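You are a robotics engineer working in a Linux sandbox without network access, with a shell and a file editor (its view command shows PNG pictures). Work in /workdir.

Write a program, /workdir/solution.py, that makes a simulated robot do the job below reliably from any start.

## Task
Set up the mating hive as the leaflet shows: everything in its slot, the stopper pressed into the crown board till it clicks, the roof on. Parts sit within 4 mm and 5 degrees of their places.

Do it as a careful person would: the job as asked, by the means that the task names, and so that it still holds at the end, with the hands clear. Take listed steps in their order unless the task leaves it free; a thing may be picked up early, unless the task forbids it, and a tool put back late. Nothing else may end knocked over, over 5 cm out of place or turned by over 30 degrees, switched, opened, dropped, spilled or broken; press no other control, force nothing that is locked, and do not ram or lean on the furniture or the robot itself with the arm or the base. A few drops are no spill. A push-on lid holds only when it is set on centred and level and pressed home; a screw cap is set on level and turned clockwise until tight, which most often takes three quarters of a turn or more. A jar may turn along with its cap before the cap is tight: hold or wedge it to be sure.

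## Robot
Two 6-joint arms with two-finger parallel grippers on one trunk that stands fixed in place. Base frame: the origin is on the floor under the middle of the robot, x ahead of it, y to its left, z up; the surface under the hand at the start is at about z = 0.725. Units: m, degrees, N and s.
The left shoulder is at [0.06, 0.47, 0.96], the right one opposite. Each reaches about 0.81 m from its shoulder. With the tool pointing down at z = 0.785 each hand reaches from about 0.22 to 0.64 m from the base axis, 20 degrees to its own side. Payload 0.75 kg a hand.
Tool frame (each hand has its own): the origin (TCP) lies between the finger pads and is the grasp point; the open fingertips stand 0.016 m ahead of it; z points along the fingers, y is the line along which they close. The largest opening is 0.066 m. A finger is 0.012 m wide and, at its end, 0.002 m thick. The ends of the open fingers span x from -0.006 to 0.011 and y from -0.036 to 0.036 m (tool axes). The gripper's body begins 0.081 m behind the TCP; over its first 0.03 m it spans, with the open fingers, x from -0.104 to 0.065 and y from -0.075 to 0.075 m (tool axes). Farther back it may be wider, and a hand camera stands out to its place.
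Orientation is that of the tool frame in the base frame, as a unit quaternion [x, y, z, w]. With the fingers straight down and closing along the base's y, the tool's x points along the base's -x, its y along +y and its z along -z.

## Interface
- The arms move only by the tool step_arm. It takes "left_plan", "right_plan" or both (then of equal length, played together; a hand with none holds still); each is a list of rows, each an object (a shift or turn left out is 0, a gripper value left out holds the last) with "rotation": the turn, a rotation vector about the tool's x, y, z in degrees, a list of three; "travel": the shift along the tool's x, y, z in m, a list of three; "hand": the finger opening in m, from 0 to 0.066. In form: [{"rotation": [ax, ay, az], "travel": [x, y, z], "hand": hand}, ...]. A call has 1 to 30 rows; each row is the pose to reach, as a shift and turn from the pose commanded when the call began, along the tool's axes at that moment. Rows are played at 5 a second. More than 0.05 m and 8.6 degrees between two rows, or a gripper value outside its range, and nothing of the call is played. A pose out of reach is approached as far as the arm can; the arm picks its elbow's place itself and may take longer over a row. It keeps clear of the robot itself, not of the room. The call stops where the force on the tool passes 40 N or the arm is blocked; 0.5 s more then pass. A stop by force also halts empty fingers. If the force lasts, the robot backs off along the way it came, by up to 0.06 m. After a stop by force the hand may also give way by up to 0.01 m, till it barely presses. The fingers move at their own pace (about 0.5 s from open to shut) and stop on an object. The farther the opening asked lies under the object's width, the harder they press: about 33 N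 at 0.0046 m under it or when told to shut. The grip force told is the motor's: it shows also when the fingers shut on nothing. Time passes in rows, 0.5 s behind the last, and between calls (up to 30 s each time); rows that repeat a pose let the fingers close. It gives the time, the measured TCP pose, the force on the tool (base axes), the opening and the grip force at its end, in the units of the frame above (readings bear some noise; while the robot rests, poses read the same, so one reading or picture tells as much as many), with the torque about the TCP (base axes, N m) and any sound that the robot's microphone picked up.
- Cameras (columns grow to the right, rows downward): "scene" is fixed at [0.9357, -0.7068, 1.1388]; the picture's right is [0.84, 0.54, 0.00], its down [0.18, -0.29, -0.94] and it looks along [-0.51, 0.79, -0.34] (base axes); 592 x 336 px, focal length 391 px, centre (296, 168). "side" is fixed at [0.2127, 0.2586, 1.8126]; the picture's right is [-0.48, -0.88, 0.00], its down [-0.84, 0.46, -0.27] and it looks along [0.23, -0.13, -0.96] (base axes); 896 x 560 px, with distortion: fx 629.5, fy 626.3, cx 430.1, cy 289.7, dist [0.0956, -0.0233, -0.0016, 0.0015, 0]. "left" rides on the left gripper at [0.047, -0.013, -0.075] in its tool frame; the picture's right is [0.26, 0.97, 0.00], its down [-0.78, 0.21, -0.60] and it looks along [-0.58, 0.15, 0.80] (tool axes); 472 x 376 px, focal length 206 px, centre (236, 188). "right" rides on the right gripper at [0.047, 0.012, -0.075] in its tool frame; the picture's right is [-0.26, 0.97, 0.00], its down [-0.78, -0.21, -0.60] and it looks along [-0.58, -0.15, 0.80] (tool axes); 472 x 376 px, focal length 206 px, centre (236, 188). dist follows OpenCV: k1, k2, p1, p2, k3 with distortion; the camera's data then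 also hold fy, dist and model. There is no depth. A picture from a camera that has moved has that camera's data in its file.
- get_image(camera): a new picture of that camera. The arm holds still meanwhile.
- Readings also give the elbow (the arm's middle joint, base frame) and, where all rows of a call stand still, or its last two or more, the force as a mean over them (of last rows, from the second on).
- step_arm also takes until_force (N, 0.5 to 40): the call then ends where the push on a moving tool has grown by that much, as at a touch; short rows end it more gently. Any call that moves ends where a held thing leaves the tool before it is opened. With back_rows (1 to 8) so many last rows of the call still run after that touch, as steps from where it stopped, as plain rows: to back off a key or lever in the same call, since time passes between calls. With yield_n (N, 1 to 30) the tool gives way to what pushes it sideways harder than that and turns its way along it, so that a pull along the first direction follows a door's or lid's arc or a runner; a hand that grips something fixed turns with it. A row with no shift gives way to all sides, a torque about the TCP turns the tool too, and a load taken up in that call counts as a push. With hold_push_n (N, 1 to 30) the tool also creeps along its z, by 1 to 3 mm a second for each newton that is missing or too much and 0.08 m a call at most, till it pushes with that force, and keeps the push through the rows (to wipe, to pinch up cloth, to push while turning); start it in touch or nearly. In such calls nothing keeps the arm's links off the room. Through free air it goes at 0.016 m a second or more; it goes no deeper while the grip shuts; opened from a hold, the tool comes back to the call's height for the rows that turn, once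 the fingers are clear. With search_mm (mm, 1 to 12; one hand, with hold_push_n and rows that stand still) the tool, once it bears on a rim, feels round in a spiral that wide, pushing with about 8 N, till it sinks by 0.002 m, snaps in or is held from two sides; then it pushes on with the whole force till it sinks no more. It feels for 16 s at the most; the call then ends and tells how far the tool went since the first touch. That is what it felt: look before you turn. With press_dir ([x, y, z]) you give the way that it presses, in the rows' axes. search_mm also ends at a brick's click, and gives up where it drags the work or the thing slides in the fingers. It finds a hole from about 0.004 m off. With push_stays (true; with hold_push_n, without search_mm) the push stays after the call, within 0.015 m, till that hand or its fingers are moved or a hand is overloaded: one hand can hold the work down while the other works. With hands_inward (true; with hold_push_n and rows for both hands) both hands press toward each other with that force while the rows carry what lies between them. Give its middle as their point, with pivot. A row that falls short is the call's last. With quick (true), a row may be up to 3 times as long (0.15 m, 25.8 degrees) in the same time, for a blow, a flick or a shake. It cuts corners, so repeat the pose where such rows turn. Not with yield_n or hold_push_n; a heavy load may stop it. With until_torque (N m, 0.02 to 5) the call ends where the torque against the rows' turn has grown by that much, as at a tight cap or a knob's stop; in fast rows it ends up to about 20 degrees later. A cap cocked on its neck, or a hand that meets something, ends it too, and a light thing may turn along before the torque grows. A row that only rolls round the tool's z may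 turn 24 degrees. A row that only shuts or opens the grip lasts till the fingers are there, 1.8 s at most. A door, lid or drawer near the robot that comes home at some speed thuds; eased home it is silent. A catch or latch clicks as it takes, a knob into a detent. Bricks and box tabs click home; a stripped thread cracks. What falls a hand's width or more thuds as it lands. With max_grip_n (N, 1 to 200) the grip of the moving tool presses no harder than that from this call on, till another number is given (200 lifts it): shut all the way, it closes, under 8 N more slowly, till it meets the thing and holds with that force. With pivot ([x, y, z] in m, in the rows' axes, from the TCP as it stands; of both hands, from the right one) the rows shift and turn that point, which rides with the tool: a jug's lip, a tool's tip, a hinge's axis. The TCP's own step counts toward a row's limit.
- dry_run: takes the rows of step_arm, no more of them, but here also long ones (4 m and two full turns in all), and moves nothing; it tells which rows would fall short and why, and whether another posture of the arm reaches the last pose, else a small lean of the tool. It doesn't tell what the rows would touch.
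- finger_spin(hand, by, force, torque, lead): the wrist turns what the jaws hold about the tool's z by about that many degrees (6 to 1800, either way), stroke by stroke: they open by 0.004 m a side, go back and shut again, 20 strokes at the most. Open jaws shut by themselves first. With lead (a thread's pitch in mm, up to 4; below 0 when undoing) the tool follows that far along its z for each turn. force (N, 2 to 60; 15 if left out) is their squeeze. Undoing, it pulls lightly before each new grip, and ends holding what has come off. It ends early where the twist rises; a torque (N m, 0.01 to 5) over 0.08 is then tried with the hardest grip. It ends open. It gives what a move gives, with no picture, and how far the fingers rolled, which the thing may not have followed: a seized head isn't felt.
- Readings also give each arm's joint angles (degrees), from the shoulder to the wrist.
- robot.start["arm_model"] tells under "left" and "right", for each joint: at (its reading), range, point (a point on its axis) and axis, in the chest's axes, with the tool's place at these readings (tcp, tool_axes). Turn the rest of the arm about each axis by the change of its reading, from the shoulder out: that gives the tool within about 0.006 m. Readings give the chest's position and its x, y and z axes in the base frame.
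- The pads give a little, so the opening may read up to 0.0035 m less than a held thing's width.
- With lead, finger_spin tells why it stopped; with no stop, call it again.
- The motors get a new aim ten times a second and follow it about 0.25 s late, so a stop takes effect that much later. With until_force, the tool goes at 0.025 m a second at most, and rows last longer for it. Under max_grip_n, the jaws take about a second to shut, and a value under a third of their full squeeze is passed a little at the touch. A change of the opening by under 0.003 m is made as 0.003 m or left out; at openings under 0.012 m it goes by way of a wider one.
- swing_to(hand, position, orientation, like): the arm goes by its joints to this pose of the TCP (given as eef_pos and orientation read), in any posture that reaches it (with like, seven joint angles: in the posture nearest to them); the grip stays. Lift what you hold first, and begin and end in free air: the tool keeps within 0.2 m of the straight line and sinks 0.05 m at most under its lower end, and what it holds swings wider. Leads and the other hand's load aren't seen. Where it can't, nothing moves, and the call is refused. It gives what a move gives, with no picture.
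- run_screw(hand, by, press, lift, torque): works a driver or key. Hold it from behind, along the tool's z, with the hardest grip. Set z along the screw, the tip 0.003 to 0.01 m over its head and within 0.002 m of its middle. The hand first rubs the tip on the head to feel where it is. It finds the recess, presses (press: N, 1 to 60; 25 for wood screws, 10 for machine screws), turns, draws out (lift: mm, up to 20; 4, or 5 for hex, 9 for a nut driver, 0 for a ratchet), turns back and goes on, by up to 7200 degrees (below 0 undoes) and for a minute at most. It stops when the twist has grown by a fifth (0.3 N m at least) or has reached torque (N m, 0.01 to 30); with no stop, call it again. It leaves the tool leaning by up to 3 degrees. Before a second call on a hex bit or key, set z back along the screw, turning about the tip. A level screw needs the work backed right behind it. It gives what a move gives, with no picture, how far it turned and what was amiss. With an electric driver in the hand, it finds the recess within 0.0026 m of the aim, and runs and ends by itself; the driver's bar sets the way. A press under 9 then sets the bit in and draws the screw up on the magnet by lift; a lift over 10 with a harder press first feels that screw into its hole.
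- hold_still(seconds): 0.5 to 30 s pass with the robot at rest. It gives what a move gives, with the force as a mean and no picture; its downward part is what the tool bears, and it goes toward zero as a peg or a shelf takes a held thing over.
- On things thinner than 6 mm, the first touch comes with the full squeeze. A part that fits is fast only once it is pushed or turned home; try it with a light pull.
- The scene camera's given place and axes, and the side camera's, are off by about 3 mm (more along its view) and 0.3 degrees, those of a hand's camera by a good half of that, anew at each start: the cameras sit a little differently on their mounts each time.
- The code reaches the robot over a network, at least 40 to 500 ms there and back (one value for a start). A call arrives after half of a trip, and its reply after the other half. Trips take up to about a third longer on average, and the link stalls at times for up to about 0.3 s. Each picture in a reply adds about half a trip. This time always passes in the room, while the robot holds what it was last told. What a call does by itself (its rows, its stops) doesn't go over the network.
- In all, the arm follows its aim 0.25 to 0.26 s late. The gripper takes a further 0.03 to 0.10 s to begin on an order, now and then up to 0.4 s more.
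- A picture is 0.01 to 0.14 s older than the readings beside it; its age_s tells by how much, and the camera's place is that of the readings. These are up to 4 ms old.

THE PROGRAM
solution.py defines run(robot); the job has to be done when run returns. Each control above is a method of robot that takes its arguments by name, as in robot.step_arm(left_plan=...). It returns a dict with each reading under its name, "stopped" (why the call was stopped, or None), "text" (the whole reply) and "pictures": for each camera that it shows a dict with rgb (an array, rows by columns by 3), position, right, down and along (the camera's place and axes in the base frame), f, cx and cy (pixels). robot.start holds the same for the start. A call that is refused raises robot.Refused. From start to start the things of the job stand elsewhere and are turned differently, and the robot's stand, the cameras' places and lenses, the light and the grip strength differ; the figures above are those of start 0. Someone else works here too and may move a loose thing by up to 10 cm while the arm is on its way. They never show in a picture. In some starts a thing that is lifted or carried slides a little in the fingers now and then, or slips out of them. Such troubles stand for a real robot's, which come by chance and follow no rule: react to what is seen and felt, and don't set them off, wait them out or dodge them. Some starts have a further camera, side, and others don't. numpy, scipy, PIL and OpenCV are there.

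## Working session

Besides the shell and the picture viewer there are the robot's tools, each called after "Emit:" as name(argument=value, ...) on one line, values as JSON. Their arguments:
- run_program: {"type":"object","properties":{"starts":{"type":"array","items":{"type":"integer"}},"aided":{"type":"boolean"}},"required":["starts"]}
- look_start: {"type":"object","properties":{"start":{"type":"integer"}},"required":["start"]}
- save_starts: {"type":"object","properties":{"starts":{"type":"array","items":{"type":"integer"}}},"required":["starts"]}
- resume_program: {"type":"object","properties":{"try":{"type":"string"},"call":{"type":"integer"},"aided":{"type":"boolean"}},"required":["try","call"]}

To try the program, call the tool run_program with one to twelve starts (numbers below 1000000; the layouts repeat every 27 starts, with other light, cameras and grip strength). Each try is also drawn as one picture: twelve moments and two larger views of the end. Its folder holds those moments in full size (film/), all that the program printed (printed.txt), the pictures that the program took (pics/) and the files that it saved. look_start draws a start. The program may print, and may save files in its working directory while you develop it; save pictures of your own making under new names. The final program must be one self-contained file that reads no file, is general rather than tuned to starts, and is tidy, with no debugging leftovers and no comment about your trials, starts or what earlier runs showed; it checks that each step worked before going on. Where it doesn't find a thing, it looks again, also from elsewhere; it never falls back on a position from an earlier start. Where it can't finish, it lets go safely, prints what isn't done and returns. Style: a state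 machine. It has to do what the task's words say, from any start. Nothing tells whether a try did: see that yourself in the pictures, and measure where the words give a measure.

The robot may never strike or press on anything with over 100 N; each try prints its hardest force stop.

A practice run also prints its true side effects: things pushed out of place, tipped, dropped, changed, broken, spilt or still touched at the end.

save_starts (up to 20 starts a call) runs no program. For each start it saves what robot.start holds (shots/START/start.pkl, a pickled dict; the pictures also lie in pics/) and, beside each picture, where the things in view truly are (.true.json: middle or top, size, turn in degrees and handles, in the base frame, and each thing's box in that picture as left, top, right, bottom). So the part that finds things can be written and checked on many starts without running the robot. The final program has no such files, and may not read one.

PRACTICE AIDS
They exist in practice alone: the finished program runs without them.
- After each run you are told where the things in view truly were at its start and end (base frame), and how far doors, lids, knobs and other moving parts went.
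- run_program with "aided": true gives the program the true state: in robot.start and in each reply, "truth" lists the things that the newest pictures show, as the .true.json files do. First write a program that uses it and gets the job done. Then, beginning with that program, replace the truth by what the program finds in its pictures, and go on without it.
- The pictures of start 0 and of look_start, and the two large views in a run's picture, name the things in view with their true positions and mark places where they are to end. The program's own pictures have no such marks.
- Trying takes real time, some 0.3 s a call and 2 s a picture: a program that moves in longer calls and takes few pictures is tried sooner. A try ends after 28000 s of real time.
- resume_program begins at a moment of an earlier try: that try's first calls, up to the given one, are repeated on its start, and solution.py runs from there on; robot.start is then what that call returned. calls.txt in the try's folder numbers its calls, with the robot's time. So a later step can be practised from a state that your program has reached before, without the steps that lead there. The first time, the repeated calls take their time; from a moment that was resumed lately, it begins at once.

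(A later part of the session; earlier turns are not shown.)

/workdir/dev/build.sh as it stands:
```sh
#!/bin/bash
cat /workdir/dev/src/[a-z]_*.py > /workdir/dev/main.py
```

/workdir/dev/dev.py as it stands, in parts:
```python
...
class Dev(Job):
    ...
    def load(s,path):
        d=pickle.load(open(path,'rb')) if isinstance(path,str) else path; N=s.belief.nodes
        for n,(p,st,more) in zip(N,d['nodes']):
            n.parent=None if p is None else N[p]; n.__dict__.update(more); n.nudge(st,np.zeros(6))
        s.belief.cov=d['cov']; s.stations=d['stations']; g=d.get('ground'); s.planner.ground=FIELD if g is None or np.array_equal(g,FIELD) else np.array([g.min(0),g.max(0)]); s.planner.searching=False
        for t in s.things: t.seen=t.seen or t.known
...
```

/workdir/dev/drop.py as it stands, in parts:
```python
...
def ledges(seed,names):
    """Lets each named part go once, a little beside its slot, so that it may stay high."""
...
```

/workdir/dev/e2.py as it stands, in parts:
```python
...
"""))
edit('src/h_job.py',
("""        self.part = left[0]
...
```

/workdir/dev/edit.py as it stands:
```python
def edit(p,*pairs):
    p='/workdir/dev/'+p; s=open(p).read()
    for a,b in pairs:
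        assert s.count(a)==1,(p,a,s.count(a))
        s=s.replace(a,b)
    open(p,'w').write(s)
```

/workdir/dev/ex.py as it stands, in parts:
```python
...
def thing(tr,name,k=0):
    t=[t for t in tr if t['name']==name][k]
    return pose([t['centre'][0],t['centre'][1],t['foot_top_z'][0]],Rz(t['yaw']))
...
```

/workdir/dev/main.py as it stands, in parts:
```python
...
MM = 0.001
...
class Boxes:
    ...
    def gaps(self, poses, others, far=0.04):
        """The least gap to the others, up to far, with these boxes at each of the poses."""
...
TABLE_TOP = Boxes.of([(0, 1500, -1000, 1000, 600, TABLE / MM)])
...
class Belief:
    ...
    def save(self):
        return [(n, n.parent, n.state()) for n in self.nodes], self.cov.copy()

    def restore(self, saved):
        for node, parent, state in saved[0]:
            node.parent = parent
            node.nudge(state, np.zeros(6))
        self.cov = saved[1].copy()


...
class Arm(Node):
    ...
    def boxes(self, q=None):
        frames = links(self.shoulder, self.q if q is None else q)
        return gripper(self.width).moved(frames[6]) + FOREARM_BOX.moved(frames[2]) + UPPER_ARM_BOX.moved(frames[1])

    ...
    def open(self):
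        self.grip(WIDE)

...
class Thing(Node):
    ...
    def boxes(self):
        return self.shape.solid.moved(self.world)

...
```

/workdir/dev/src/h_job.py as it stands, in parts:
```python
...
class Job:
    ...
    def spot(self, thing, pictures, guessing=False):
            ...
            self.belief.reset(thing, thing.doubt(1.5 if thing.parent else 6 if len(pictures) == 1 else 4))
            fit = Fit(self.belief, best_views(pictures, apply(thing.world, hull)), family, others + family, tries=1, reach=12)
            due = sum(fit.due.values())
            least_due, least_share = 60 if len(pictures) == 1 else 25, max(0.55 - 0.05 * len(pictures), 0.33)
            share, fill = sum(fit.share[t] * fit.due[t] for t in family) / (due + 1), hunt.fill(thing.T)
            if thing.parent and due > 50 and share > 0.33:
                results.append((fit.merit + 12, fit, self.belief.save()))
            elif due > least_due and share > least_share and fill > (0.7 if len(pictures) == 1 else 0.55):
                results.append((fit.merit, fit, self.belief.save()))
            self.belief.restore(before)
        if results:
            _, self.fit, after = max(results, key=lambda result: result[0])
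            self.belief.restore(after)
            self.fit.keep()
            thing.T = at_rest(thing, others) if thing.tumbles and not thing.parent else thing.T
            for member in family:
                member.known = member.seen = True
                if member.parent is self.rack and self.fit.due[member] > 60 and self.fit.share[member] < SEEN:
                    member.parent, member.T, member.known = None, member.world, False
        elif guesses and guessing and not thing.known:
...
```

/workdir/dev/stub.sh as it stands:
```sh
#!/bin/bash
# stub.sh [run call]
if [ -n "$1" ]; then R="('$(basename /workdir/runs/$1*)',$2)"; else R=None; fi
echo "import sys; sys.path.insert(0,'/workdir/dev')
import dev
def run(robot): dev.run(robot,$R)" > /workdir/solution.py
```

```bash
cd /workdir/dev; python - <<'EOF'
import pickle, numpy as np
R=pickle.load(open('slot3.pkl','rb'))
print(len(R), sum(1 for r in R if r[3]))
def good(c): return c[2]<8 and (abs(c[3])<12)
for free,k in ((0,0),(4,0.5),(4,1),(3,1),(5,1),(4,2),(6,2)):
    n=0; ch=[]
    for name,np_,tilt,S in R:
        if not S: continue
        b=max(S,key=lambda c:c[1]-k*max(-c[4]-free,0)); n+=good(b)
        if good(b)!=good(S[0]): ch.append((name,good(b)))
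    print(free,k,n,ch if (free,k) in ((4,1),) else len(ch))
print('bad at baseline:')
for name,np_,tilt,S in R:
    if S and not good(S[0]): print(name,np_,'t',tilt,' '.join('%s%.0f(%.0fmm dt%.0f g%.0f)'%('S'*c[0],*c[1:]) for c in S[:4]))
EOF
```

```text
518 361
0 0 300 0
4 0.5 317 19
4 1 317 [('050 108 0024_slide', True), ('050 113 0036_slide', True), ('050 23 0024_slide', True), ('051 48 0024_slide', True), ('051 49 0024_slide', True), ('051 79 0024_slide', True), ('052 1001 0024_slide', True), ('052 1003 0024_slide', True), ('052 1010 0024_slide', True), ('052 1011 0024_slide', True), ('053 1017 0024_slide', True), ('054 1026 0024_slide', True), ('054 1030 0024_slide', True), ('054 1031 0024_slide', True), ('057 1025 0024_slide', True), ('057 1030 0024_slide', np.False_), ('057 1042 0024_slide', True), ('060 1001 0024_slide', True), ('060 1004 0024_slide', True)]
3 1 318 20
5 1 317 19
4 2 317 19
6 2 318 18
bad at baseline:
043 1 0024_slide 10 t 64 8(20mm dt-0 g3) 8(5mm dt0 g0) 8(5mm dt53 g-12) 6(4mm dt2 g1)
044 13 0024_slide 10 t 64 5(7mm dt32 g-2) 3(6mm dt33 g-3) 3(7mm dt34 g-2) 2(8mm dt31 g0)
044 15 0024_slide 10 t 64 13(10mm dt-1 g1) 10(10mm dt-0 g1) 9(23mm dt-1 g1) 8(10mm dt52 g-15)
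044 18 0024_slide 10 t 64 1(10mm dt38 g-14) 0(11mm dt30 g-15) 0(11mm dt22 g-14) -0(13mm dt22 g3)
046 15 0024_slide 10 t 64 12(10mm dt-1 g-1) 11(10mm dt-0 g0) 10(22mm dt-2 g-1) 8(10mm dt53 g-16)
046 20 0024_slide 10 t 64 6(7mm dt25 g-0) 5(7mm dt25 g-0) 5(2mm dt1 g-0) 5(2mm dt48 g-16)
046 21 0024_slide 10 t 64 1(10mm dt25 g-1) 1(13mm dt27 g-17) -1(5mm dt46 g-13)
050 108 0024_slide 10 t 64 0(7mm dt30 g-14) -3(5mm dt10 g-4)
050 113 0036_slide 4 t 64 -1(4mm dt45 g-18) -1(5mm dt21 g-10) -1(4mm dt1 g-3) -1(7mm dt44 g-18)
050 121 0024_slide 10 t 64 6(8mm dt32 g-3) 4(8mm dt32 g-4) 4(4mm dt5 g-4) 3(14mm dt42 g-1)
050 23 0024_slide 10 t 64 -0(9mm dt29 g-15) -1(7mm dt31 g-14) -2(3mm dt42 g-14) -2(4mm dt2 g-0)
050 24 0028_slide 2 t 64 10(8mm dt-0 g1) 9(8mm dt-0 g1) 7(8mm dt52 g-15) 7(24mm dt-1 g1)
051 48 0024_slide 10 t 64 6(5mm dt51 g-15) 5(5mm dt1 g1) 5(5mm dt45 g-14) 4(22mm dt51 g1)
051 49 0024_slide 10 t 64 -1(5mm dt41 g-14) -3(4mm dt2 g-0)
051 79 0024_slide 10 t 64 3(4mm dt52 g-16) 3(4mm dt0 g1) 2(18mm dt0 g1) 2(19mm dt51 g2)
052 1001 0024_slide 10 t 64 3(3mm dt54 g-15) 3(4mm dt-2 g-1) 3(22mm dt51 g1) 3(22mm dt-2 g-1)
052 1003 0024_slide 10 t 81 3(6mm dt14 g-9) 2(6mm dt5 g-2) 2(17mm dt12 g-0) 2(18mm dt5 g-0)
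052 1005 0024_slide 10 t 64 7(14mm dt1 g1) 6(14mm dt51 g-15) 5(22mm dt1 g1) 3(18mm dt21 g3)
052 1005 0028_slide 2 t 64 10(15mm dt-1 g1) 9(15mm dt0 g1) 8(15mm dt53 g-15) 8(22mm dt-1 g1)
052 1009 0031_slide 3 t 64 0(8mm dt1 g-1) -1(8mm dt0 g-0) -6(8mm dt1 g-0)
052 1009 0068_slide 2 t 90 4(10mm dt-0 g0) 4(10mm dt-0 g1) 4(10mm dt-0 g0) 2(10mm dt-1 g-0)
052 1010 0024_slide 10 t 64 -0(4mm dt21 g-7) -1(4mm dt2 g1)
052 1011 0024_slide 10 t 64 0(7mm dt26 g-12) -0(4mm dt29 g-11) -2(3mm dt40 g-12) -4(2mm dt1 g0)
052 1012 0024_slide 10 t 64 1(5mm dt32 g-4) 1(3mm dt3 g-3) 1(6mm dt32 g-3) 0(3mm dt46 g-18)
053 1005 0024_slide 10 t 64 8(15mm dt1 g0) 8(15mm dt2 g0) 7(15mm dt50 g-15) 7(15mm dt51 g-15)
053 1005 0028_slide 2 t 64 11(15mm dt-0 g1) 11(15mm dt-0 g1) 11(15mm dt-0 g1) 9(15mm dt0 g2)
053 1014 0024_slide 10 t 64 10(9mm dt-1 g1) 7(9mm dt53 g-15) 7(23mm dt-2 g1) 6(9mm dt0 g1)
053 1014 0028_slide 2 t 64 9(8mm dt-1 g1) 7(8mm dt-0 g1) 6(8mm dt53 g-14) 6(23mm dt-1 g2)
053 1015 0024_slide 10 t 64 5(5mm dt16 g-8) 4(6mm dt17 g-9) 4(16mm dt15 g1) 4(4mm dt36 g-14)
053 1017 0024_slide 10 t 64 -1(7mm dt36 g-16) -3(4mm dt6 g-5)
053 1020 0024_slide 10 t 64 5(5mm dt45 g-13) 4(9mm dt25 g-2) 4(21mm dt8 g3) 4(5mm dt4 g1)
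054 1025 0024_slide 10 t 64 3(10mm dt51 g-14) 2(10mm dt1 g2) 1(22mm dt0 g2) 1(23mm dt52 g2)
054 1025 0029_slide 2 t 64 5(10mm dt0 g2) -0(10mm dt1 g2)
054 1026 0024_slide 10 t 64 1(11mm dt30 g-17) 1(6mm dt37 g-16) 0(4mm dt1 g-1) -2(4mm dt1 g-1)
054 1030 0024_slide 10 t 81 4(4mm dt15 g-7) 3(4mm dt4 g-3) 3(17mm dt3 g-1) 2(16mm dt13 g-1)
054 1031 0024_slide 10 t 64 0(8mm dt45 g-17) -0(6mm dt3 g-2)
054 1032 0024_slide 10 t 64 -3(9mm dt-2 g1) -3(8mm dt-2 g0) -6(10mm dt-2 g1)
054 1032 0028_slide 2 t 64 4(11mm dt-1 g1) 1(12mm dt-0 g2)
056 1025 0650_roof 2 t 0 41(8mm dt0 g0) 38(8mm dt0 g-2) 37(9mm dt0 g-2) 37(8mm dt0 g-2)
057 1025 0024_slide 10 t 64 3(5mm dt51 g-16) 1(5mm dt0 g1) 1(19mm dt-0 g0) -1(5mm dt34 g-14)
057 1030 0096_exclud 4 t 2 0(9mm dt1 g0)
057 1030 0113_slide 2 t 180 2(19mm dt-180 g1) 1(3mm dt-1 g2) 1(19mm dt-0 g1)
057 1032 0024_slide 10 t 64 -0(18mm dt23 g2) -1(17mm dt21 g-12) -7(15mm dt12 g-5)
057 1032 0028_slide 2 t 64 6(14mm dt-1 g1) 5(15mm dt0 g0)
057 1036 0031_slide 2 t 64 7(9mm dt-0 g-1) 5(9mm dt-0 g-1) 4(8mm dt52 g-17) 4(23mm dt-0 g-1)
057 1037 0024_slide 10 t 64 0(17mm dt9 g2) -0(3mm dt45 g-15) -1(4mm dt18 g-7) -1(4mm dt3 g1)
057 1039 0024_slide 10 t 64 6(6mm dt33 g-4) 4(6mm dt27 g-3) 3(13mm dt24 g-18) 3(17mm dt18 g2)
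057 1041 0024_slide 10 t 64 8(9mm dt0 g1) 7(9mm dt1 g1) 6(9mm dt52 g-15) 5(9mm dt51 g-15)
057 1041 0028_slide 2 t 64 9(9mm dt-0 g2) 8(9mm dt0 g2) 7(9mm dt0 g1) 6(8mm dt52 g-15)
057 1042 0024_slide 10 t 64 9(5mm dt51 g-15) 8(5mm dt1 g1) 7(21mm dt1 g1) 7(21mm dt51 g1)
057 1042 0177_exclud 10 t 2 2(9mm dt1 g-1) -0(14mm dt1 g-1) -1(9mm dt1 g-0) -2(16mm dt88 g-12)
057 1042 0213_exclud 10 t 2 4(9mm dt2 g-1) 1(7mm dt0 g-1)
057 1042 0252_exclud 10 t 2 3(8mm dt1 g-0) 1(7mm dt-0 g-1)
060 1001 0024_slide 10 t 64 4(5mm dt26 g-12) 3(2mm dt6 g-3) 3(16mm dt7 g0) 3(17mm dt46 g1)
060 1004 0024_slide 10 t 64 0(6mm dt43 g-15) -1(4mm dt5 g-2)
060 1008 0783_stoppe 4 t 47 -0(12mm dt-42 g-13) -1(12mm dt129 g-12)
060 1008 0849_stoppe 8 t 47 1(238mm dt55 g-0) 0(238mm dt33 g-0) 0(241mm dt-28 g1) -1(240mm dt117 g2)
060 1008 0917_stoppe 8 t 47 0(227mm dt3 g-2) 0(229mm dt-9 g-2) 0(228mm dt95 g-2)
060 1008 0985_stoppe 8 t 47 0(244mm dt-37 g-1) -1(226mm dt72 g-0)
060 1012 0024_slide 10 t 64 2(6mm dt32 g-3) 1(13mm dt24 g-18) 0(4mm dt3 g-4) -0(14mm dt8 g-2)
060 1040 0570_fr3 10 t 0 S24(9mm dt2 g-2) 6(3mm dt89 g-5) 6(3mm dt90 g-6)
```

```bash
cd /workdir/dev; python - <<'EOF'
from edit import edit
edit('src/h_job.py',
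('''                results.append((fit.merit, fit, self.belief.save()))
            self.belief.restore(before)
        if results:
''','''                sunk = -thing.shape.solid.gaps(thing.world, sum((t.boxes() for t in others), TABLE_TOP))[0] if thing.tumbles else 0
                results.append((fit.merit - max(sunk / MM - 4, 0), fit, self.belief.save()))
            self.belief.restore(before)
        if results:
'''))
EOF
./build.sh; grep -n "def spot" -A46 src/h_job.py; cat > /workdir/solution.py <<'EOF'
import sys; sys.path.insert(0,'/workdir/dev')
import dev, drop
drop.ledges(1,['exclud','feeder','fr1','fr2','fr3','fr4'])
def run(robot): dev.run(robot,None)
EOF
```

```text
122:    def spot(self, thing, pictures, guessing=False):
123-        """Searches the pictures for a thing, together with what rides on it. Guessing, it keeps a likely place if it finds none."""
124-        family = self.family(thing)
125-        others = [t for t in self.known() if t not in family]
126-        hull = outermost(np.vstack([apply(inv(thing.world) @ t.world, t.shape.hull) for t in family]))
127-        if thing.tumbles and len(pictures) > 1:
128-            hunt = Rummage(pictures, thing.shape, others, self.planner.ground, self.rng)
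129-            guesses = hunt.best(thing.rests, count=3) + hunt.best(thing.rests, True, 2) + (hunt.fallen(thing.world) if thing.seen else [])
130-        else:
131-            hunt = Hunt(pictures, hull, set().union(*(t.shape.materials for t in family)), others, self.rng)
132-            guesses = hunt.best(thing.rests[:1])
133-        guesses += [thing.world] * thing.seen
134-        if len(pictures) == 1:
135-            guesses = [T for T in guesses if np.linalg.norm((T - pictures[0].camera.world)[:2, 3]) < 0.33]
136-        before, results = self.belief.save(), []
137-        options = [(None, guess @ T) for guess in guesses for T in (thing.turns if thing.tumbles or thing not in self.parts else [EYE])]
138-        if thing.tumbles and self.hive.known and thing in self.parts[:-3] and len(pictures) > 1:
139-            options.append((self.hive, thing.goals[0]))
140-        for thing.parent, thing.T in options:
141-            self.belief.reset(thing, thing.doubt(1.5 if thing.parent else 6 if len(pictures) == 1 else 4))
142-            fit = Fit(self.belief, best_views(pictures, apply(thing.world, hull)), family, others + family, tries=1, reach=12)
143-            due = sum(fit.due.values())
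144-            least_due, least_share = 60 if len(pictures) == 1 else 25, max(0.55 - 0.05 * len(pictures), 0.33)
145-            share, fill = sum(fit.share[t] * fit.due[t] for t in family) / (due + 1), hunt.fill(thing.T)
146-            if thing.parent and due > 50 and share > 0.33:
147-                results.append((fit.merit + 12, fit, self.belief.save()))
148-            elif due > least_due and share > least_share and fill > (0.7 if len(pictures) == 1 else 0.55):
149-                sunk = -thing.shape.solid.gaps(thing.world, sum((t.boxes() for t in others), TABLE_TOP))[0] if thing.tumbles else 0
150-                results.append((fit.merit - max(sunk / MM - 4, 0), fit, self.belief.save()))
151-            self.belief.restore(before)
152-        if results:
153-            _, self.fit, after = max(results, key=lambda result: result[0])
154-            self.belief.restore(after)
155-            self.fit.keep()
156-            thing.T = at_rest(thing, others) if thing.tumbles and not thing.parent else thing.T
157-            for member in family:
158-                member.known = member.seen = True
159-                if member.parent is self.rack and self.fit.due[member] > 60 and self.fit.share[member] < SEEN:
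160-                    member.parent, member.T, member.known = None, member.world, False
161-        elif guesses and guessing and not thing.known:
162-            likeliest = guesses[hunt.score(np.array(guesses)).argmax()]
163-            if hunt.fill(likeliest) > 0.45:
164-                thing.parent, thing.T, thing.seen = None, likeliest, True
165-        return bool(results)
166-
167-    def look_round(self, views):
168-        """Looks from each view with each empty hand, and finds what is not known yet."""
```

Emit:
run_program(starts=[1040,1043,1001,1004], aided=true)

```text
start 1040: the program ran to its end; ended at 1788 s after 778 calls; force stops 0; side effects: none; picture: runs/061_start1040/film.png
truly, at the start (base frame, m): mating hive middle [0.471, -0.036, 0.784], turned -88.0 degrees; fondant feeder middle [0.311, -0.113, 0.773], turned 150.0 degrees; comb frame middle [0.559, -0.246, 0.781], turned -92.0 degrees; comb frame middle [0.558, -0.29, 0.781], turned -92.0 degrees; comb frame middle [0.557, -0.334, 0.781], turned -92.0 degrees; comb frame middle [0.556, -0.378, 0.781], turned -92.0 degrees; queen excluder middle [0.555, -0.418, 0.786], turned -92.0 degrees; entrance slide middle [0.302, -0.327, 0.746], turned -32.0 degrees; crown board middle [0.646, 0.278, 0.736], turned 60.0 degrees; hive roof middle [0.358, 0.273, 0.758], turned -84.0 degrees; stopper middle [0.401, -0.425, 0.736], turned 124.0 degrees; slide holder middle [0.29, -0.28, 0.741], turned 33.0 degrees; frame holder middle [0.557, -0.329, 0.738], turned -92.0 degrees
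truly, at the end (base frame, m): mating hive middle [0.469, -0.052, 0.784], turned -73.0 degrees; fondant feeder middle [0.503, -0.126, 0.785], turned -73.0 degrees; comb frame middle [0.475, -0.035, 0.793], turned -73.0 degrees; comb frame middle [0.486, -0.069, 0.793], turned 107.0 degrees; comb frame middle [0.465, -0.002, 0.793], turned -73.0 degrees; comb frame middle [0.456, 0.033, 0.793], turned -73.0 degrees; queen excluder middle [0.493, -0.093, 0.786], turned 107.0 degrees; entrance slide middle [0.393, -0.034, 0.765], turned -73.0 degrees; crown board middle [0.479, -0.05, 0.848], turned 107.0 degrees; hive roof middle [0.478, -0.048, 0.862], turned -73.0 degrees; stopper middle [0.479, -0.05, 0.848], turned -45.0 degrees; slide holder middle [0.289, -0.279, 0.741], turned 31.0 degrees; frame holder middle [0.557, -0.329, 0.738], turned -92.0 degrees
Trouble: not where it was: frame holder x1; Trouble: dropped x6; Trouble: no way to take the fondant feeder x9; The hive is set up x1 |  778  1787s END placed ['slide', 'exclud', 'feeder', 'fr1', 'fr2', 'fr3', 'fr4', 'board', 'stoppe', 'roof'] real 1338s

start 1043: the program ran to its end; ended at 1303 s after 683 calls; force stops 1, the hardest at 40 N; side effects: none; picture: runs/061_start1043/film.png
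truly, at the start (base frame, m): mating hive middle [0.373, -0.035, 0.784], turned -170.0 degrees; fondant feeder middle [0.261, -0.201, 0.773], turned -96.0 degrees; comb frame middle [0.498, -0.195, 0.781], turned -102.0 degrees; comb frame middle [0.489, -0.238, 0.781], turned -102.0 degrees; comb frame middle [0.479, -0.281, 0.781], turned -102.0 degrees; comb frame middle [0.47, -0.324, 0.781], turned -102.0 degrees; queen excluder middle [0.462, -0.363, 0.786], turned -102.0 degrees; entrance slide middle [0.44, -0.433, 0.73], turned -130.0 degrees; crown board middle [0.465, 0.207, 0.736], turned -104.0 degrees; hive roof middle [0.276, 0.276, 0.758], turned -92.0 degrees; stopper middle [0.232, -0.38, 0.736], turned -12.0 degrees; frame holder middle [0.48, -0.277, 0.738], turned -102.0 degrees; slide holder middle [0.31, -0.3, 0.741], turned 0.0 degrees; syrup bottle middle [0.79, -0.53, 0.855], turned -78.0 degrees
truly, at the end (base frame, m): mating hive middle [0.373, -0.036, 0.784], turned -170.0 degrees; fondant feeder middle [0.37, -0.445, 0.773], turned -103.0 degrees; comb frame middle [0.498, -0.195, 0.781], turned -102.0 degrees; comb frame middle [0.489, -0.238, 0.781], turned -102.0 degrees; comb frame middle [0.479, -0.281, 0.781], turned -102.0 degrees; comb frame middle [0.47, -0.324, 0.781], turned -102.0 degrees; queen excluder middle [0.281, -0.063, 0.843], turned -170.0 degrees; entrance slide middle [0.401, 0.037, 0.765], turned -170.0 degrees; crown board middle [0.465, 0.207, 0.736], turned -104.0 degrees; hive roof middle [0.276, 0.276, 0.758], turned -92.0 degrees; stopper middle [0.232, -0.38, 0.736], turned -12.0 degrees; slide holder middle [0.31, -0.3, 0.741], turned 0.0 degrees; frame holder middle [0.48, -0.277, 0.738], turned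 -102.0 degrees
Trouble: dropped x2; Trouble: no way to take the queen excluder x13; Trouble: the fondant feeder does not go in x4; Trouble: not where it was: mating hive x1; Trouble: the right arm was stopped (stopped in row 7 (right hand): the x1; Not done: fondant feeder, comb frame 1, comb frame 2, comb frame 3, co x1 |  683  1303s END placed ['slide', 'exclud'] real 1140s

start 1001: the program ran to its end; ended at 571 s after 203 calls; force stops 0; side effects: none; picture: runs/061_start1001/film.png
truly, at the start (base frame, m): mating hive middle [0.464, 0.133, 0.784], turned -85.0 degrees; fondant feeder middle [0.312, 0.093, 0.773], turned 165.0 degrees; comb frame middle [0.472, -0.037, 0.781], turned -91.0 degrees; comb frame middle [0.472, -0.081, 0.781], turned -91.0 degrees; comb frame middle [0.471, -0.125, 0.781], turned -91.0 degrees; comb frame middle [0.47, -0.169, 0.781], turned -91.0 degrees; queen excluder middle [0.469, -0.208, 0.786], turned -91.0 degrees; entrance slide middle [0.295, -0.013, 0.73], turned -179.0 degrees; crown board middle [0.491, 0.477, 0.736], turned 93.0 degrees; hive roof middle [0.287, 0.417, 0.758], turned -80.0 degrees; stopper middle [0.313, -0.241, 0.736], turned -75.0 degrees; slide holder middle [0.31, -0.15, 0.741], turned 0.0 degrees; frame holder middle [0.471, -0.12, 0.738], turned -91.0 degrees
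truly, at the end (base frame, m): mating hive middle [0.464, 0.132, 0.784], turned -85.0 degrees; fondant feeder middle [0.312, 0.093, 0.773], turned 165.0 degrees; comb frame middle [0.472, -0.037, 0.781], turned -91.0 degrees; comb frame middle [0.472, -0.081, 0.781], turned -91.0 degrees; comb frame middle [0.471, -0.125, 0.781], turned -91.0 degrees; comb frame middle [0.47, -0.169, 0.781], turned -91.0 degrees; queen excluder middle [0.475, 0.142, 0.839], turned -83.0 degrees; entrance slide middle [0.394, 0.166, 0.765], turned -85.0 degrees; crown board middle [0.491, 0.477, 0.736], turned 93.0 degrees; hive roof middle [0.287, 0.417, 0.758], turned -80.0 degrees; stopper middle [0.313, -0.241, 0.736], turned -75.0 degrees; slide holder middle [0.31, -0.15, 0.741], turned 0.0 degrees
Trouble: dropped x1; Trouble: no way to take the queen excluder x14; Not done: queen excluder, fondant feeder, comb frame 1, comb frame 2,  x1 |  203   570s END placed ['slide'] real 517s

start 1004: the program ran to its end; ended at 1671 s after 770 calls; force stops 0; side effects: none; picture: runs/061_start1004/film.png
truly, at the start (base frame, m): mating hive middle [0.501, 0.044, 0.784], turned -90.0 degrees; fondant feeder middle [0.431, -0.129, 0.773], turned -94.0 degrees; comb frame middle [0.579, -0.156, 0.781], turned -94.0 degrees; comb frame middle [0.575, -0.2, 0.781], turned -94.0 degrees; comb frame middle [0.572, -0.244, 0.781], turned -94.0 degrees; comb frame middle [0.569, -0.288, 0.781], turned -94.0 degrees; queen excluder middle [0.566, -0.328, 0.786], turned -94.0 degrees; entrance slide middle [0.617, -0.029, 0.73], turned -148.0 degrees; crown board middle [0.617, 0.419, 0.736], turned -80.0 degrees; hive roof middle [0.399, 0.332, 0.758], turned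 -95.0 degrees; stopper middle [0.455, -0.366, 0.736], turned -75.0 degrees; slide holder middle [0.41, -0.25, 0.741], turned 0.0 degrees; frame holder middle [0.573, -0.24, 0.738], turned -94.0 degrees
truly, at the end (base frame, m): mating hive middle [0.37, 0.041, 0.784], turned -95.0 degrees; fondant feeder middle [0.375, -0.039, 0.785], turned -95.0 degrees; comb frame middle [0.383, 0.054, 0.793], turned -95.0 degrees; comb frame middle [0.38, 0.02, 0.793], turned -95.0 degrees; comb frame middle [0.386, 0.089, 0.793], turned -95.0 degrees; comb frame middle [0.389, 0.124, 0.793], turned -95.0 degrees; queen excluder middle [0.377, -0.005, 0.786], turned -95.0 degrees; entrance slide middle [0.307, 0.086, 0.765], turned -95.0 degrees; crown board middle [0.381, 0.039, 0.848], turned 85.0 degrees; hive roof middle [0.38, 0.041, 0.862], turned 85.0 degrees; stopper middle [0.381, 0.039, 0.848], turned -85.0 degrees; slide holder middle [0.41, -0.25, 0.741], turned 0.0 degrees
Trouble: no way to take the entrance slide x1; Trouble: dropped x6; The hive is set up x1 |  770  1671s END placed ['slide', 'exclud', 'feeder', 'fr1', 'fr2', 'fr3', 'fr4', 'board', 'stoppe', 'roof'] real 1215s
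```

```bash
cd /workdir/runs; for r in 061_start1040 061_start1043 061_start1001 061_start1004; do echo == $r; grep -E "SLIPPED|spot|Trouble|seems|Not done|The hive is|Taking|Laying|Pushing" $r/log.txt | awk '/SLIPPED/{f=1} f' | cut -c1-150 | head -42; done
```

```text
== 061_start1040
 156   387s SLIPPED queen excluder 107 [([0.5, -0.085, 0.861], 107.0, 47)]
Trouble: dropped
 162   403s spot queen excluder 2 True 0.48/227 [ 0.5  -0.08  0.86] 3.3s exclud[-1.  4. -0.] y+0 t47/47
Taking the queen excluder
Taking the fondant feeder
 237   538s SLIPPED fondant feeder 109 [([0.497, -0.087, 0.867], 116.0, 73)]
Trouble: dropped
 243   551s spot fondant feeder 2 True 0.63/215 [ 0.49 -0.08  0.87] 9.7s feeder[-2.  3.  2.] y-3 t108/73
Trouble: no way to take the fondant feeder
 247   574s spot fondant feeder 2 True 0.55/260 [ 0.49 -0.08  0.87] 8.5s feeder[-2.  3.  1.] y-2 t108/73
Trouble: no way to take the fondant feeder
 251   596s spot fondant feeder 2 True 0.65/334 [ 0.49 -0.08  0.87] 8.5s feeder[-2.  4.  0.] y+1 t107/73
Trouble: no way to take the fondant feeder
 255   617s spot fondant feeder 2 True 0.74/236 [ 0.5  -0.08  0.87] 8.4s feeder[-1.  3.  1.] y+1 t107/73
Trouble: no way to take the fondant feeder
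 259   638s spot fondant feeder 2 True 0.72/267 [ 0.49 -0.08  0.87] 8.5s feeder[-3.  4.  2.] y+2 t107/73
Trouble: no way to take the fondant feeder
 263   660s spot fondant feeder 2 True 0.76/230 [ 0.49 -0.08  0.87] 8.1s feeder[-2.  3.  1.] y+0 t107/73
Trouble: no way to take the fondant feeder
 267   681s spot fondant feeder 2 True 0.66/244 [ 0.49 -0.08  0.87] 8.2s feeder[-4.  4. -1.] y+1 t107/73
Trouble: no way to take the fondant feeder
 272   705s spot fondant feeder 2 True 0.67/237 [ 0.49 -0.08  0.87] 8.2s feeder[-3.  5.  1.] y+0 t107/73
Trouble: no way to take the fondant feeder
 276   725s spot fondant feeder 2 True 0.74/240 [ 0.49 -0.08  0.87] 8.5s feeder[-4.  5.  1.] y+1 t107/73
Trouble: no way to take the fondant feeder
 282   759s spot fondant feeder 2 True 0.55/295 [ 0.49 -0.08  0.87] 9.1s feeder[-3.  5. -0.] y+1 t73/73
Taking the fondant feeder
Laying it where it is easier to take
Taking the fondant feeder
Taking the comb frame 1
 414  1014s SLIPPED comb frame 1 18 [([0.475, -0.037, 0.793], -73.0, 0)]
Trouble: dropped
 420  1027s spot comb frame 1 2 True 0.62/241 [ 0.47 -0.03  0.79] 5.1s fr1[-4.  4. -1.] y-0 t1/0
The comb frame 1 seems to have dropped into its place
Taking the comb frame 2
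 457  1124s SLIPPED comb frame 2 23 [([0.487, -0.07, 0.793], 107.0, 0)]
Trouble: dropped
 463  1136s spot comb frame 2 2 True 0.50/233 [ 0.48 -0.07  0.79] 6.6s fr2[-4.  2. -1.] y-0 t0/0
The comb frame 2 seems to have dropped into its place
Taking the comb frame 3
 501  1230s SLIPPED comb frame 3 20 [([0.466, -0.003, 0.793], -73.0, 0)]
Trouble: dropped
== 061_start1043
 132   306s SLIPPED queen excluder 109 [([0.286, -0.061, 0.843], -170.0, 85)]
Trouble: dropped
 138   318s spot queen excluder 2 True 0.51/188 [ 0.28 -0.06  0.84] 3.3s exclud[-5.  2. -0.] y-2 t84/85
Trouble: no way to take the queen excluder
 143   337s spot queen excluder 2 True 0.68/253 [ 0.28 -0.06  0.84] 3.4s exclud[-5.  2. -0.] y-0 t85/85
Trouble: no way to take the queen excluder
 148   353s spot queen excluder 2 True 0.71/234 [ 0.28 -0.06  0.84] 3.4s exclud[-5.  3. -0.] y-3 t85/85
Trouble: no way to take the queen excluder
 153   370s spot queen excluder 2 True 0.67/193 [ 0.28 -0.06  0.84] 3.4s exclud[-6.  2. -1.] y-4 t85/85
Trouble: no way to take the queen excluder
 158   386s spot queen excluder 2 True 0.64/191 [ 0.28 -0.06  0.84] 3.7s exclud[-5.  2. -0.] y-2 t85/85
Trouble: no way to take the queen excluder
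 163   403s spot queen excluder 2 True 0.58/176 [ 0.28 -0.06  0.84] 3.5s exclud[-5.  2. -1.] y-3 t85/85
Trouble: no way to take the queen excluder
 167   416s spot queen excluder 2 True 0.71/180 [ 0.28 -0.06  0.84] 3.3s exclud[-5.  2. -0.] y+1 t85/85
Trouble: no way to take the queen excluder
 172   432s spot queen excluder 2 True 0.71/239 [ 0.28 -0.06  0.84] 3.8s exclud[-5.  2. -1.] y-4 t85/85
Trouble: no way to take the queen excluder
 177   449s spot queen excluder 2 True 0.70/242 [ 0.28 -0.06  0.84] 3.9s exclud[-5.  2. -0.] y-3 t85/85
Trouble: no way to take the queen excluder
 182   466s spot queen excluder 2 True 0.65/195 [ 0.28 -0.06  0.84] 3.9s exclud[-5.  2. -0.] y-3 t85/85
Trouble: no way to take the queen excluder
 186   480s spot queen excluder 2 True 0.70/189 [ 0.28 -0.06  0.84] 4.1s exclud[-5.  2. -0.] y-2 t85/85
Trouble: no way to take the queen excluder
 190   492s spot queen excluder 2 True 0.70/173 [ 0.28 -0.06  0.84] 4.2s exclud[-5.  2. -0.] y-2 t85/85
Trouble: no way to take the queen excluder
 194   504s spot queen excluder 2 True 0.54/192 [ 0.28 -0.06  0.84] 3.6s exclud[-5.  2. -1.] y-2 t85/85
Trouble: no way to take the queen excluder
 198   514s spot queen excluder 2 True 0.43/105 [ 0.33 -0.05  0.79] 3.6s exclud[ 42.  10. -56.] y-0 t0/85
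The queen excluder seems to have dropped into its place
Taking the fondant feeder
 228   588s SLIPPED fondant feeder 110 [([0.296, -0.06, 0.892], -170.0, 5)]
Trouble: dropped
 235   604s spot fondant feeder 2 True 0.54/398 [ 0.29 -0.06  0.89] 6.3s feeder[-6.  2.  1.] y-0 t5/5
 239   621s spot slide holder 2 True 0.62/219 [ 0.31 -0.3   0.74] 0.9s holder[-4.  2.  0.] y+0 t0/0
 239   621s spot stopper 2 True 0.57/67 [ 0.23 -0.38  0.74] 0.4s stoppe[-4.  2.  0.] y+57 t0/0
Taking the fondant feeder
Trouble: the fondant feeder does not go in
Trouble: not where it was: mating hive
 373   825s spot mating hive 2 True 0.51/1129 [ 0.37 -0.03  0.78] 3.0s hive[-4.  3. -0.] y-0 t0/0
 377   834s spot frame holder 2 True 0.54/341 [ 0.48 -0.28  0.74] 5.9s holder[-2.  2.  0.] y+0 t0/0
Trouble: the fondant feeder does not go in
== 061_start1001
 139   346s SLIPPED queen excluder 110 [([0.475, 0.142, 0.839], -83.0, 90)]
Trouble: dropped
 144   359s spot queen excluder 2 True 0.62/123 [0.47 0.14 0.84] 3.6s exclud[-1.  1. -1.] y-80 t90/90
Trouble: no way to take the queen excluder
 148   374s spot queen excluder 2 True 0.55/152 [0.48 0.14 0.84] 3.4s exclud[1. 0. 0.] y+90 t90/90
Trouble: no way to take the queen excluder
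 152   387s spot queen excluder 2 True 0.56/139 [0.48 0.14 0.84] 3.6s exclud[ 1.  1. -0.] y-40 t90/90
Trouble: no way to take the queen excluder
 157   404s spot queen excluder 2 True 0.56/140 [0.48 0.14 0.84] 3.0s exclud[ 1.  1. -0.] y+5 t90/90
Trouble: no way to take the queen excluder
 161   417s spot queen excluder 2 True 0.52/154 [0.48 0.14 0.84] 3.2s exclud[ 1.  1. -1.] y-3 t91/90
Trouble: no way to take the queen excluder
 165   430s spot queen excluder 2 True 0.59/211 [0.48 0.14 0.84] 4.2s exclud[ 1.  1. -0.] y+49 t91/90
Trouble: no way to take the queen excluder
 169   445s spot queen excluder 2 True 0.55/220 [0.47 0.14 0.84] 4.1s exclud[-1.  2. -2.] y-19 t91/90
Trouble: no way to take the queen excluder
 173   462s spot queen excluder 2 True 0.63/154 [0.47 0.14 0.84] 3.8s exclud[0. 1. 1.] y+25 t90/90
Trouble: no way to take the queen excluder
 177   476s spot queen excluder 2 True 0.61/181 [0.48 0.14 0.84] 3.9s exclud[ 1.  1. -0.] y+77 t90/90
Trouble: no way to take the queen excluder
 181   491s spot queen excluder 2 True 0.56/173 [0.48 0.14 0.84] 4.2s exclud[1. 0. 0.] y+76 t90/90
Trouble: no way to take the queen excluder
 185   506s spot queen excluder 2 True 0.55/153 [0.48 0.14 0.84] 3.5s exclud[1. 0. 1.] y-85 t90/90
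Trouble: no way to take the queen excluder
 189   520s spot queen excluder 2 True 0.53/170 [0.48 0.14 0.84] 3.7s exclud[ 1. -0.  0.] y-26 t90/90
Trouble: no way to take the queen excluder
 193   533s spot queen excluder 2 True 0.58/169 [0.47 0.14 0.84] 3.8s exclud[ 0. -0. -1.] y-85 t90/90
Trouble: no way to take the queen excluder
 197   544s spot queen excluder 2 True 0.59/212 [0.47 0.14 0.84] 3.7s exclud[0. 0. 0.] y+62 t90/90
Trouble: no way to take the queen excluder
 201   557s spot queen excluder 2 True 0.51/156 [0.47 0.14 0.84] 3.3s exclud[0. 0. 0.] y-30 t90/90
Not done: queen excluder, fondant feeder, comb frame 1, comb frame 2, comb frame 3, comb frame 4, crown board, stopper, hive roof
== 061_start1004
 199   497s SLIPPED queen excluder 111 [([0.376, -0.001, 0.886], -95.0, 0)]
Trouble: dropped
 204   507s spot queen excluder 2 True 0.54/282 [0.38 0.   0.89] 3.9s exclud[2. 2. 0.] y+0 t0/0
Taking the queen excluder
Taking the fondant feeder
 284   666s SLIPPED fondant feeder 109 [([0.374, -0.05, 0.861], 85.0, 27)]
Trouble: dropped
 289   674s spot fondant feeder 2 True 0.55/199 [ 0.38 -0.05  0.86] 6.7s feeder[2. 1. 1.] y+1 t26/27
 302   719s spot frame holder 1 True 0.47/137 [ 0.57 -0.24  0.74] 3.3s holder[-3. -0.  0.] y-0 t0/0
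Taking the fondant feeder
Taking the comb frame 1
 396   898s SLIPPED comb frame 1 20 [([0.383, 0.055, 0.793], -95.0, 0)]
Trouble: dropped
 402   912s spot comb frame 1 2 True 0.44/207 [0.39 0.05 0.79] 3.5s fr1[ 4. -3. -1.] y-1 t1/0
The comb frame 1 seems to have dropped into its place
Taking the comb frame 2
 434   988s SLIPPED comb frame 2 20 [([0.381, 0.03, 0.802], -95.0, 9)]
Trouble: dropped
 439   997s spot comb frame 2 2 False  [0.38 0.03 0.81] 4.4s 
 441  1006s spot comb frame 2 3 True 0.55/280 [0.38 0.02 0.79] 7.4s fr2[  2. -10.  -8.] y+0 t2/9
The comb frame 2 seems to have dropped into its place
Taking the comb frame 2
Taking the comb frame 3
 543  1225s SLIPPED comb frame 3 19 [([0.385, 0.08, 0.803], -96.0, 8)]
Trouble: dropped
 548  1233s spot comb frame 3 2 True 0.75/238 [0.39 0.08 0.8 ] 6.4s fr3[ 2.  0. -1.] y+0 t7/8
Taking the comb frame 3
Taking the comb frame 4
 646  1418s SLIPPED comb frame 4 20 [([0.389, 0.124, 0.793], -95.0, 0)]
Trouble: dropped
 652  1432s spot comb frame 4 2 True 0.69/196 [0.39 0.12 0.79] 4.5s fr4[ 1. -1.  0.] y+0 t1/0
The comb frame 4 seems to have dropped into its place
Taking the crown board
Taking the stopper
Taking the hive roof
The hive is set up
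```

```bash
cd /workdir/dev; ./stub.sh; cat fin.py
```

```text
import sys,glob,os,pickle,numpy as np,math
from dev import *
def last_truth(run):
    T={}; n=0
    f=open(f'/workdir/runs/{run}/log.pkl','rb'); hive=None; out={}
    while True:
        try: name,a,rep=pickle.load(f)
        except EOFError: break
        if isinstance(rep,dict) and rep.get('truth'):
            tr=rep['truth']; h=[u for u in tr if u['name']=='mating hive']
            if not h: continue
            H=true_pose(h[0]); fr={}
            for u in tr:
                c=apply(inv(H),np.array(u['centre']))
                if u['name']!='mating hive' and abs(c[0])<.13 and abs(c[1])<.09:
                    key=u['name'].split()[-1]+('%d'%np.argmin(np.abs(np.array(FRAME_SLOTS)-c[0]*1000)) if 'comb' in u['name'] else '')
                    out[key]=(c*1000,(u['yaw']-h[0]['yaw']+90)%180-90,u['tilt'])
    return out
if __name__=='__main__':
    A={}
    for d in sorted(sum((glob.glob(f'/workdir/runs/{p}*') for p in sys.argv[1:]),[])):
        if not os.path.exists(d+'/log.txt') or 'The hive is set up' not in open(d+'/log.txt').read(): continue
        for k,v in last_truth(os.path.basename(d)).items(): A.setdefault(k,[]).append(np.r_[v[0],v[1],v[2]])
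    np.set_printoptions(precision=1,suppress=True)
    for k,v in sorted(A.items()):
        v=np.array(v); print(k,len(v),'med',np.median(v,0),'min',v.min(0),'max',v.max(0))
```

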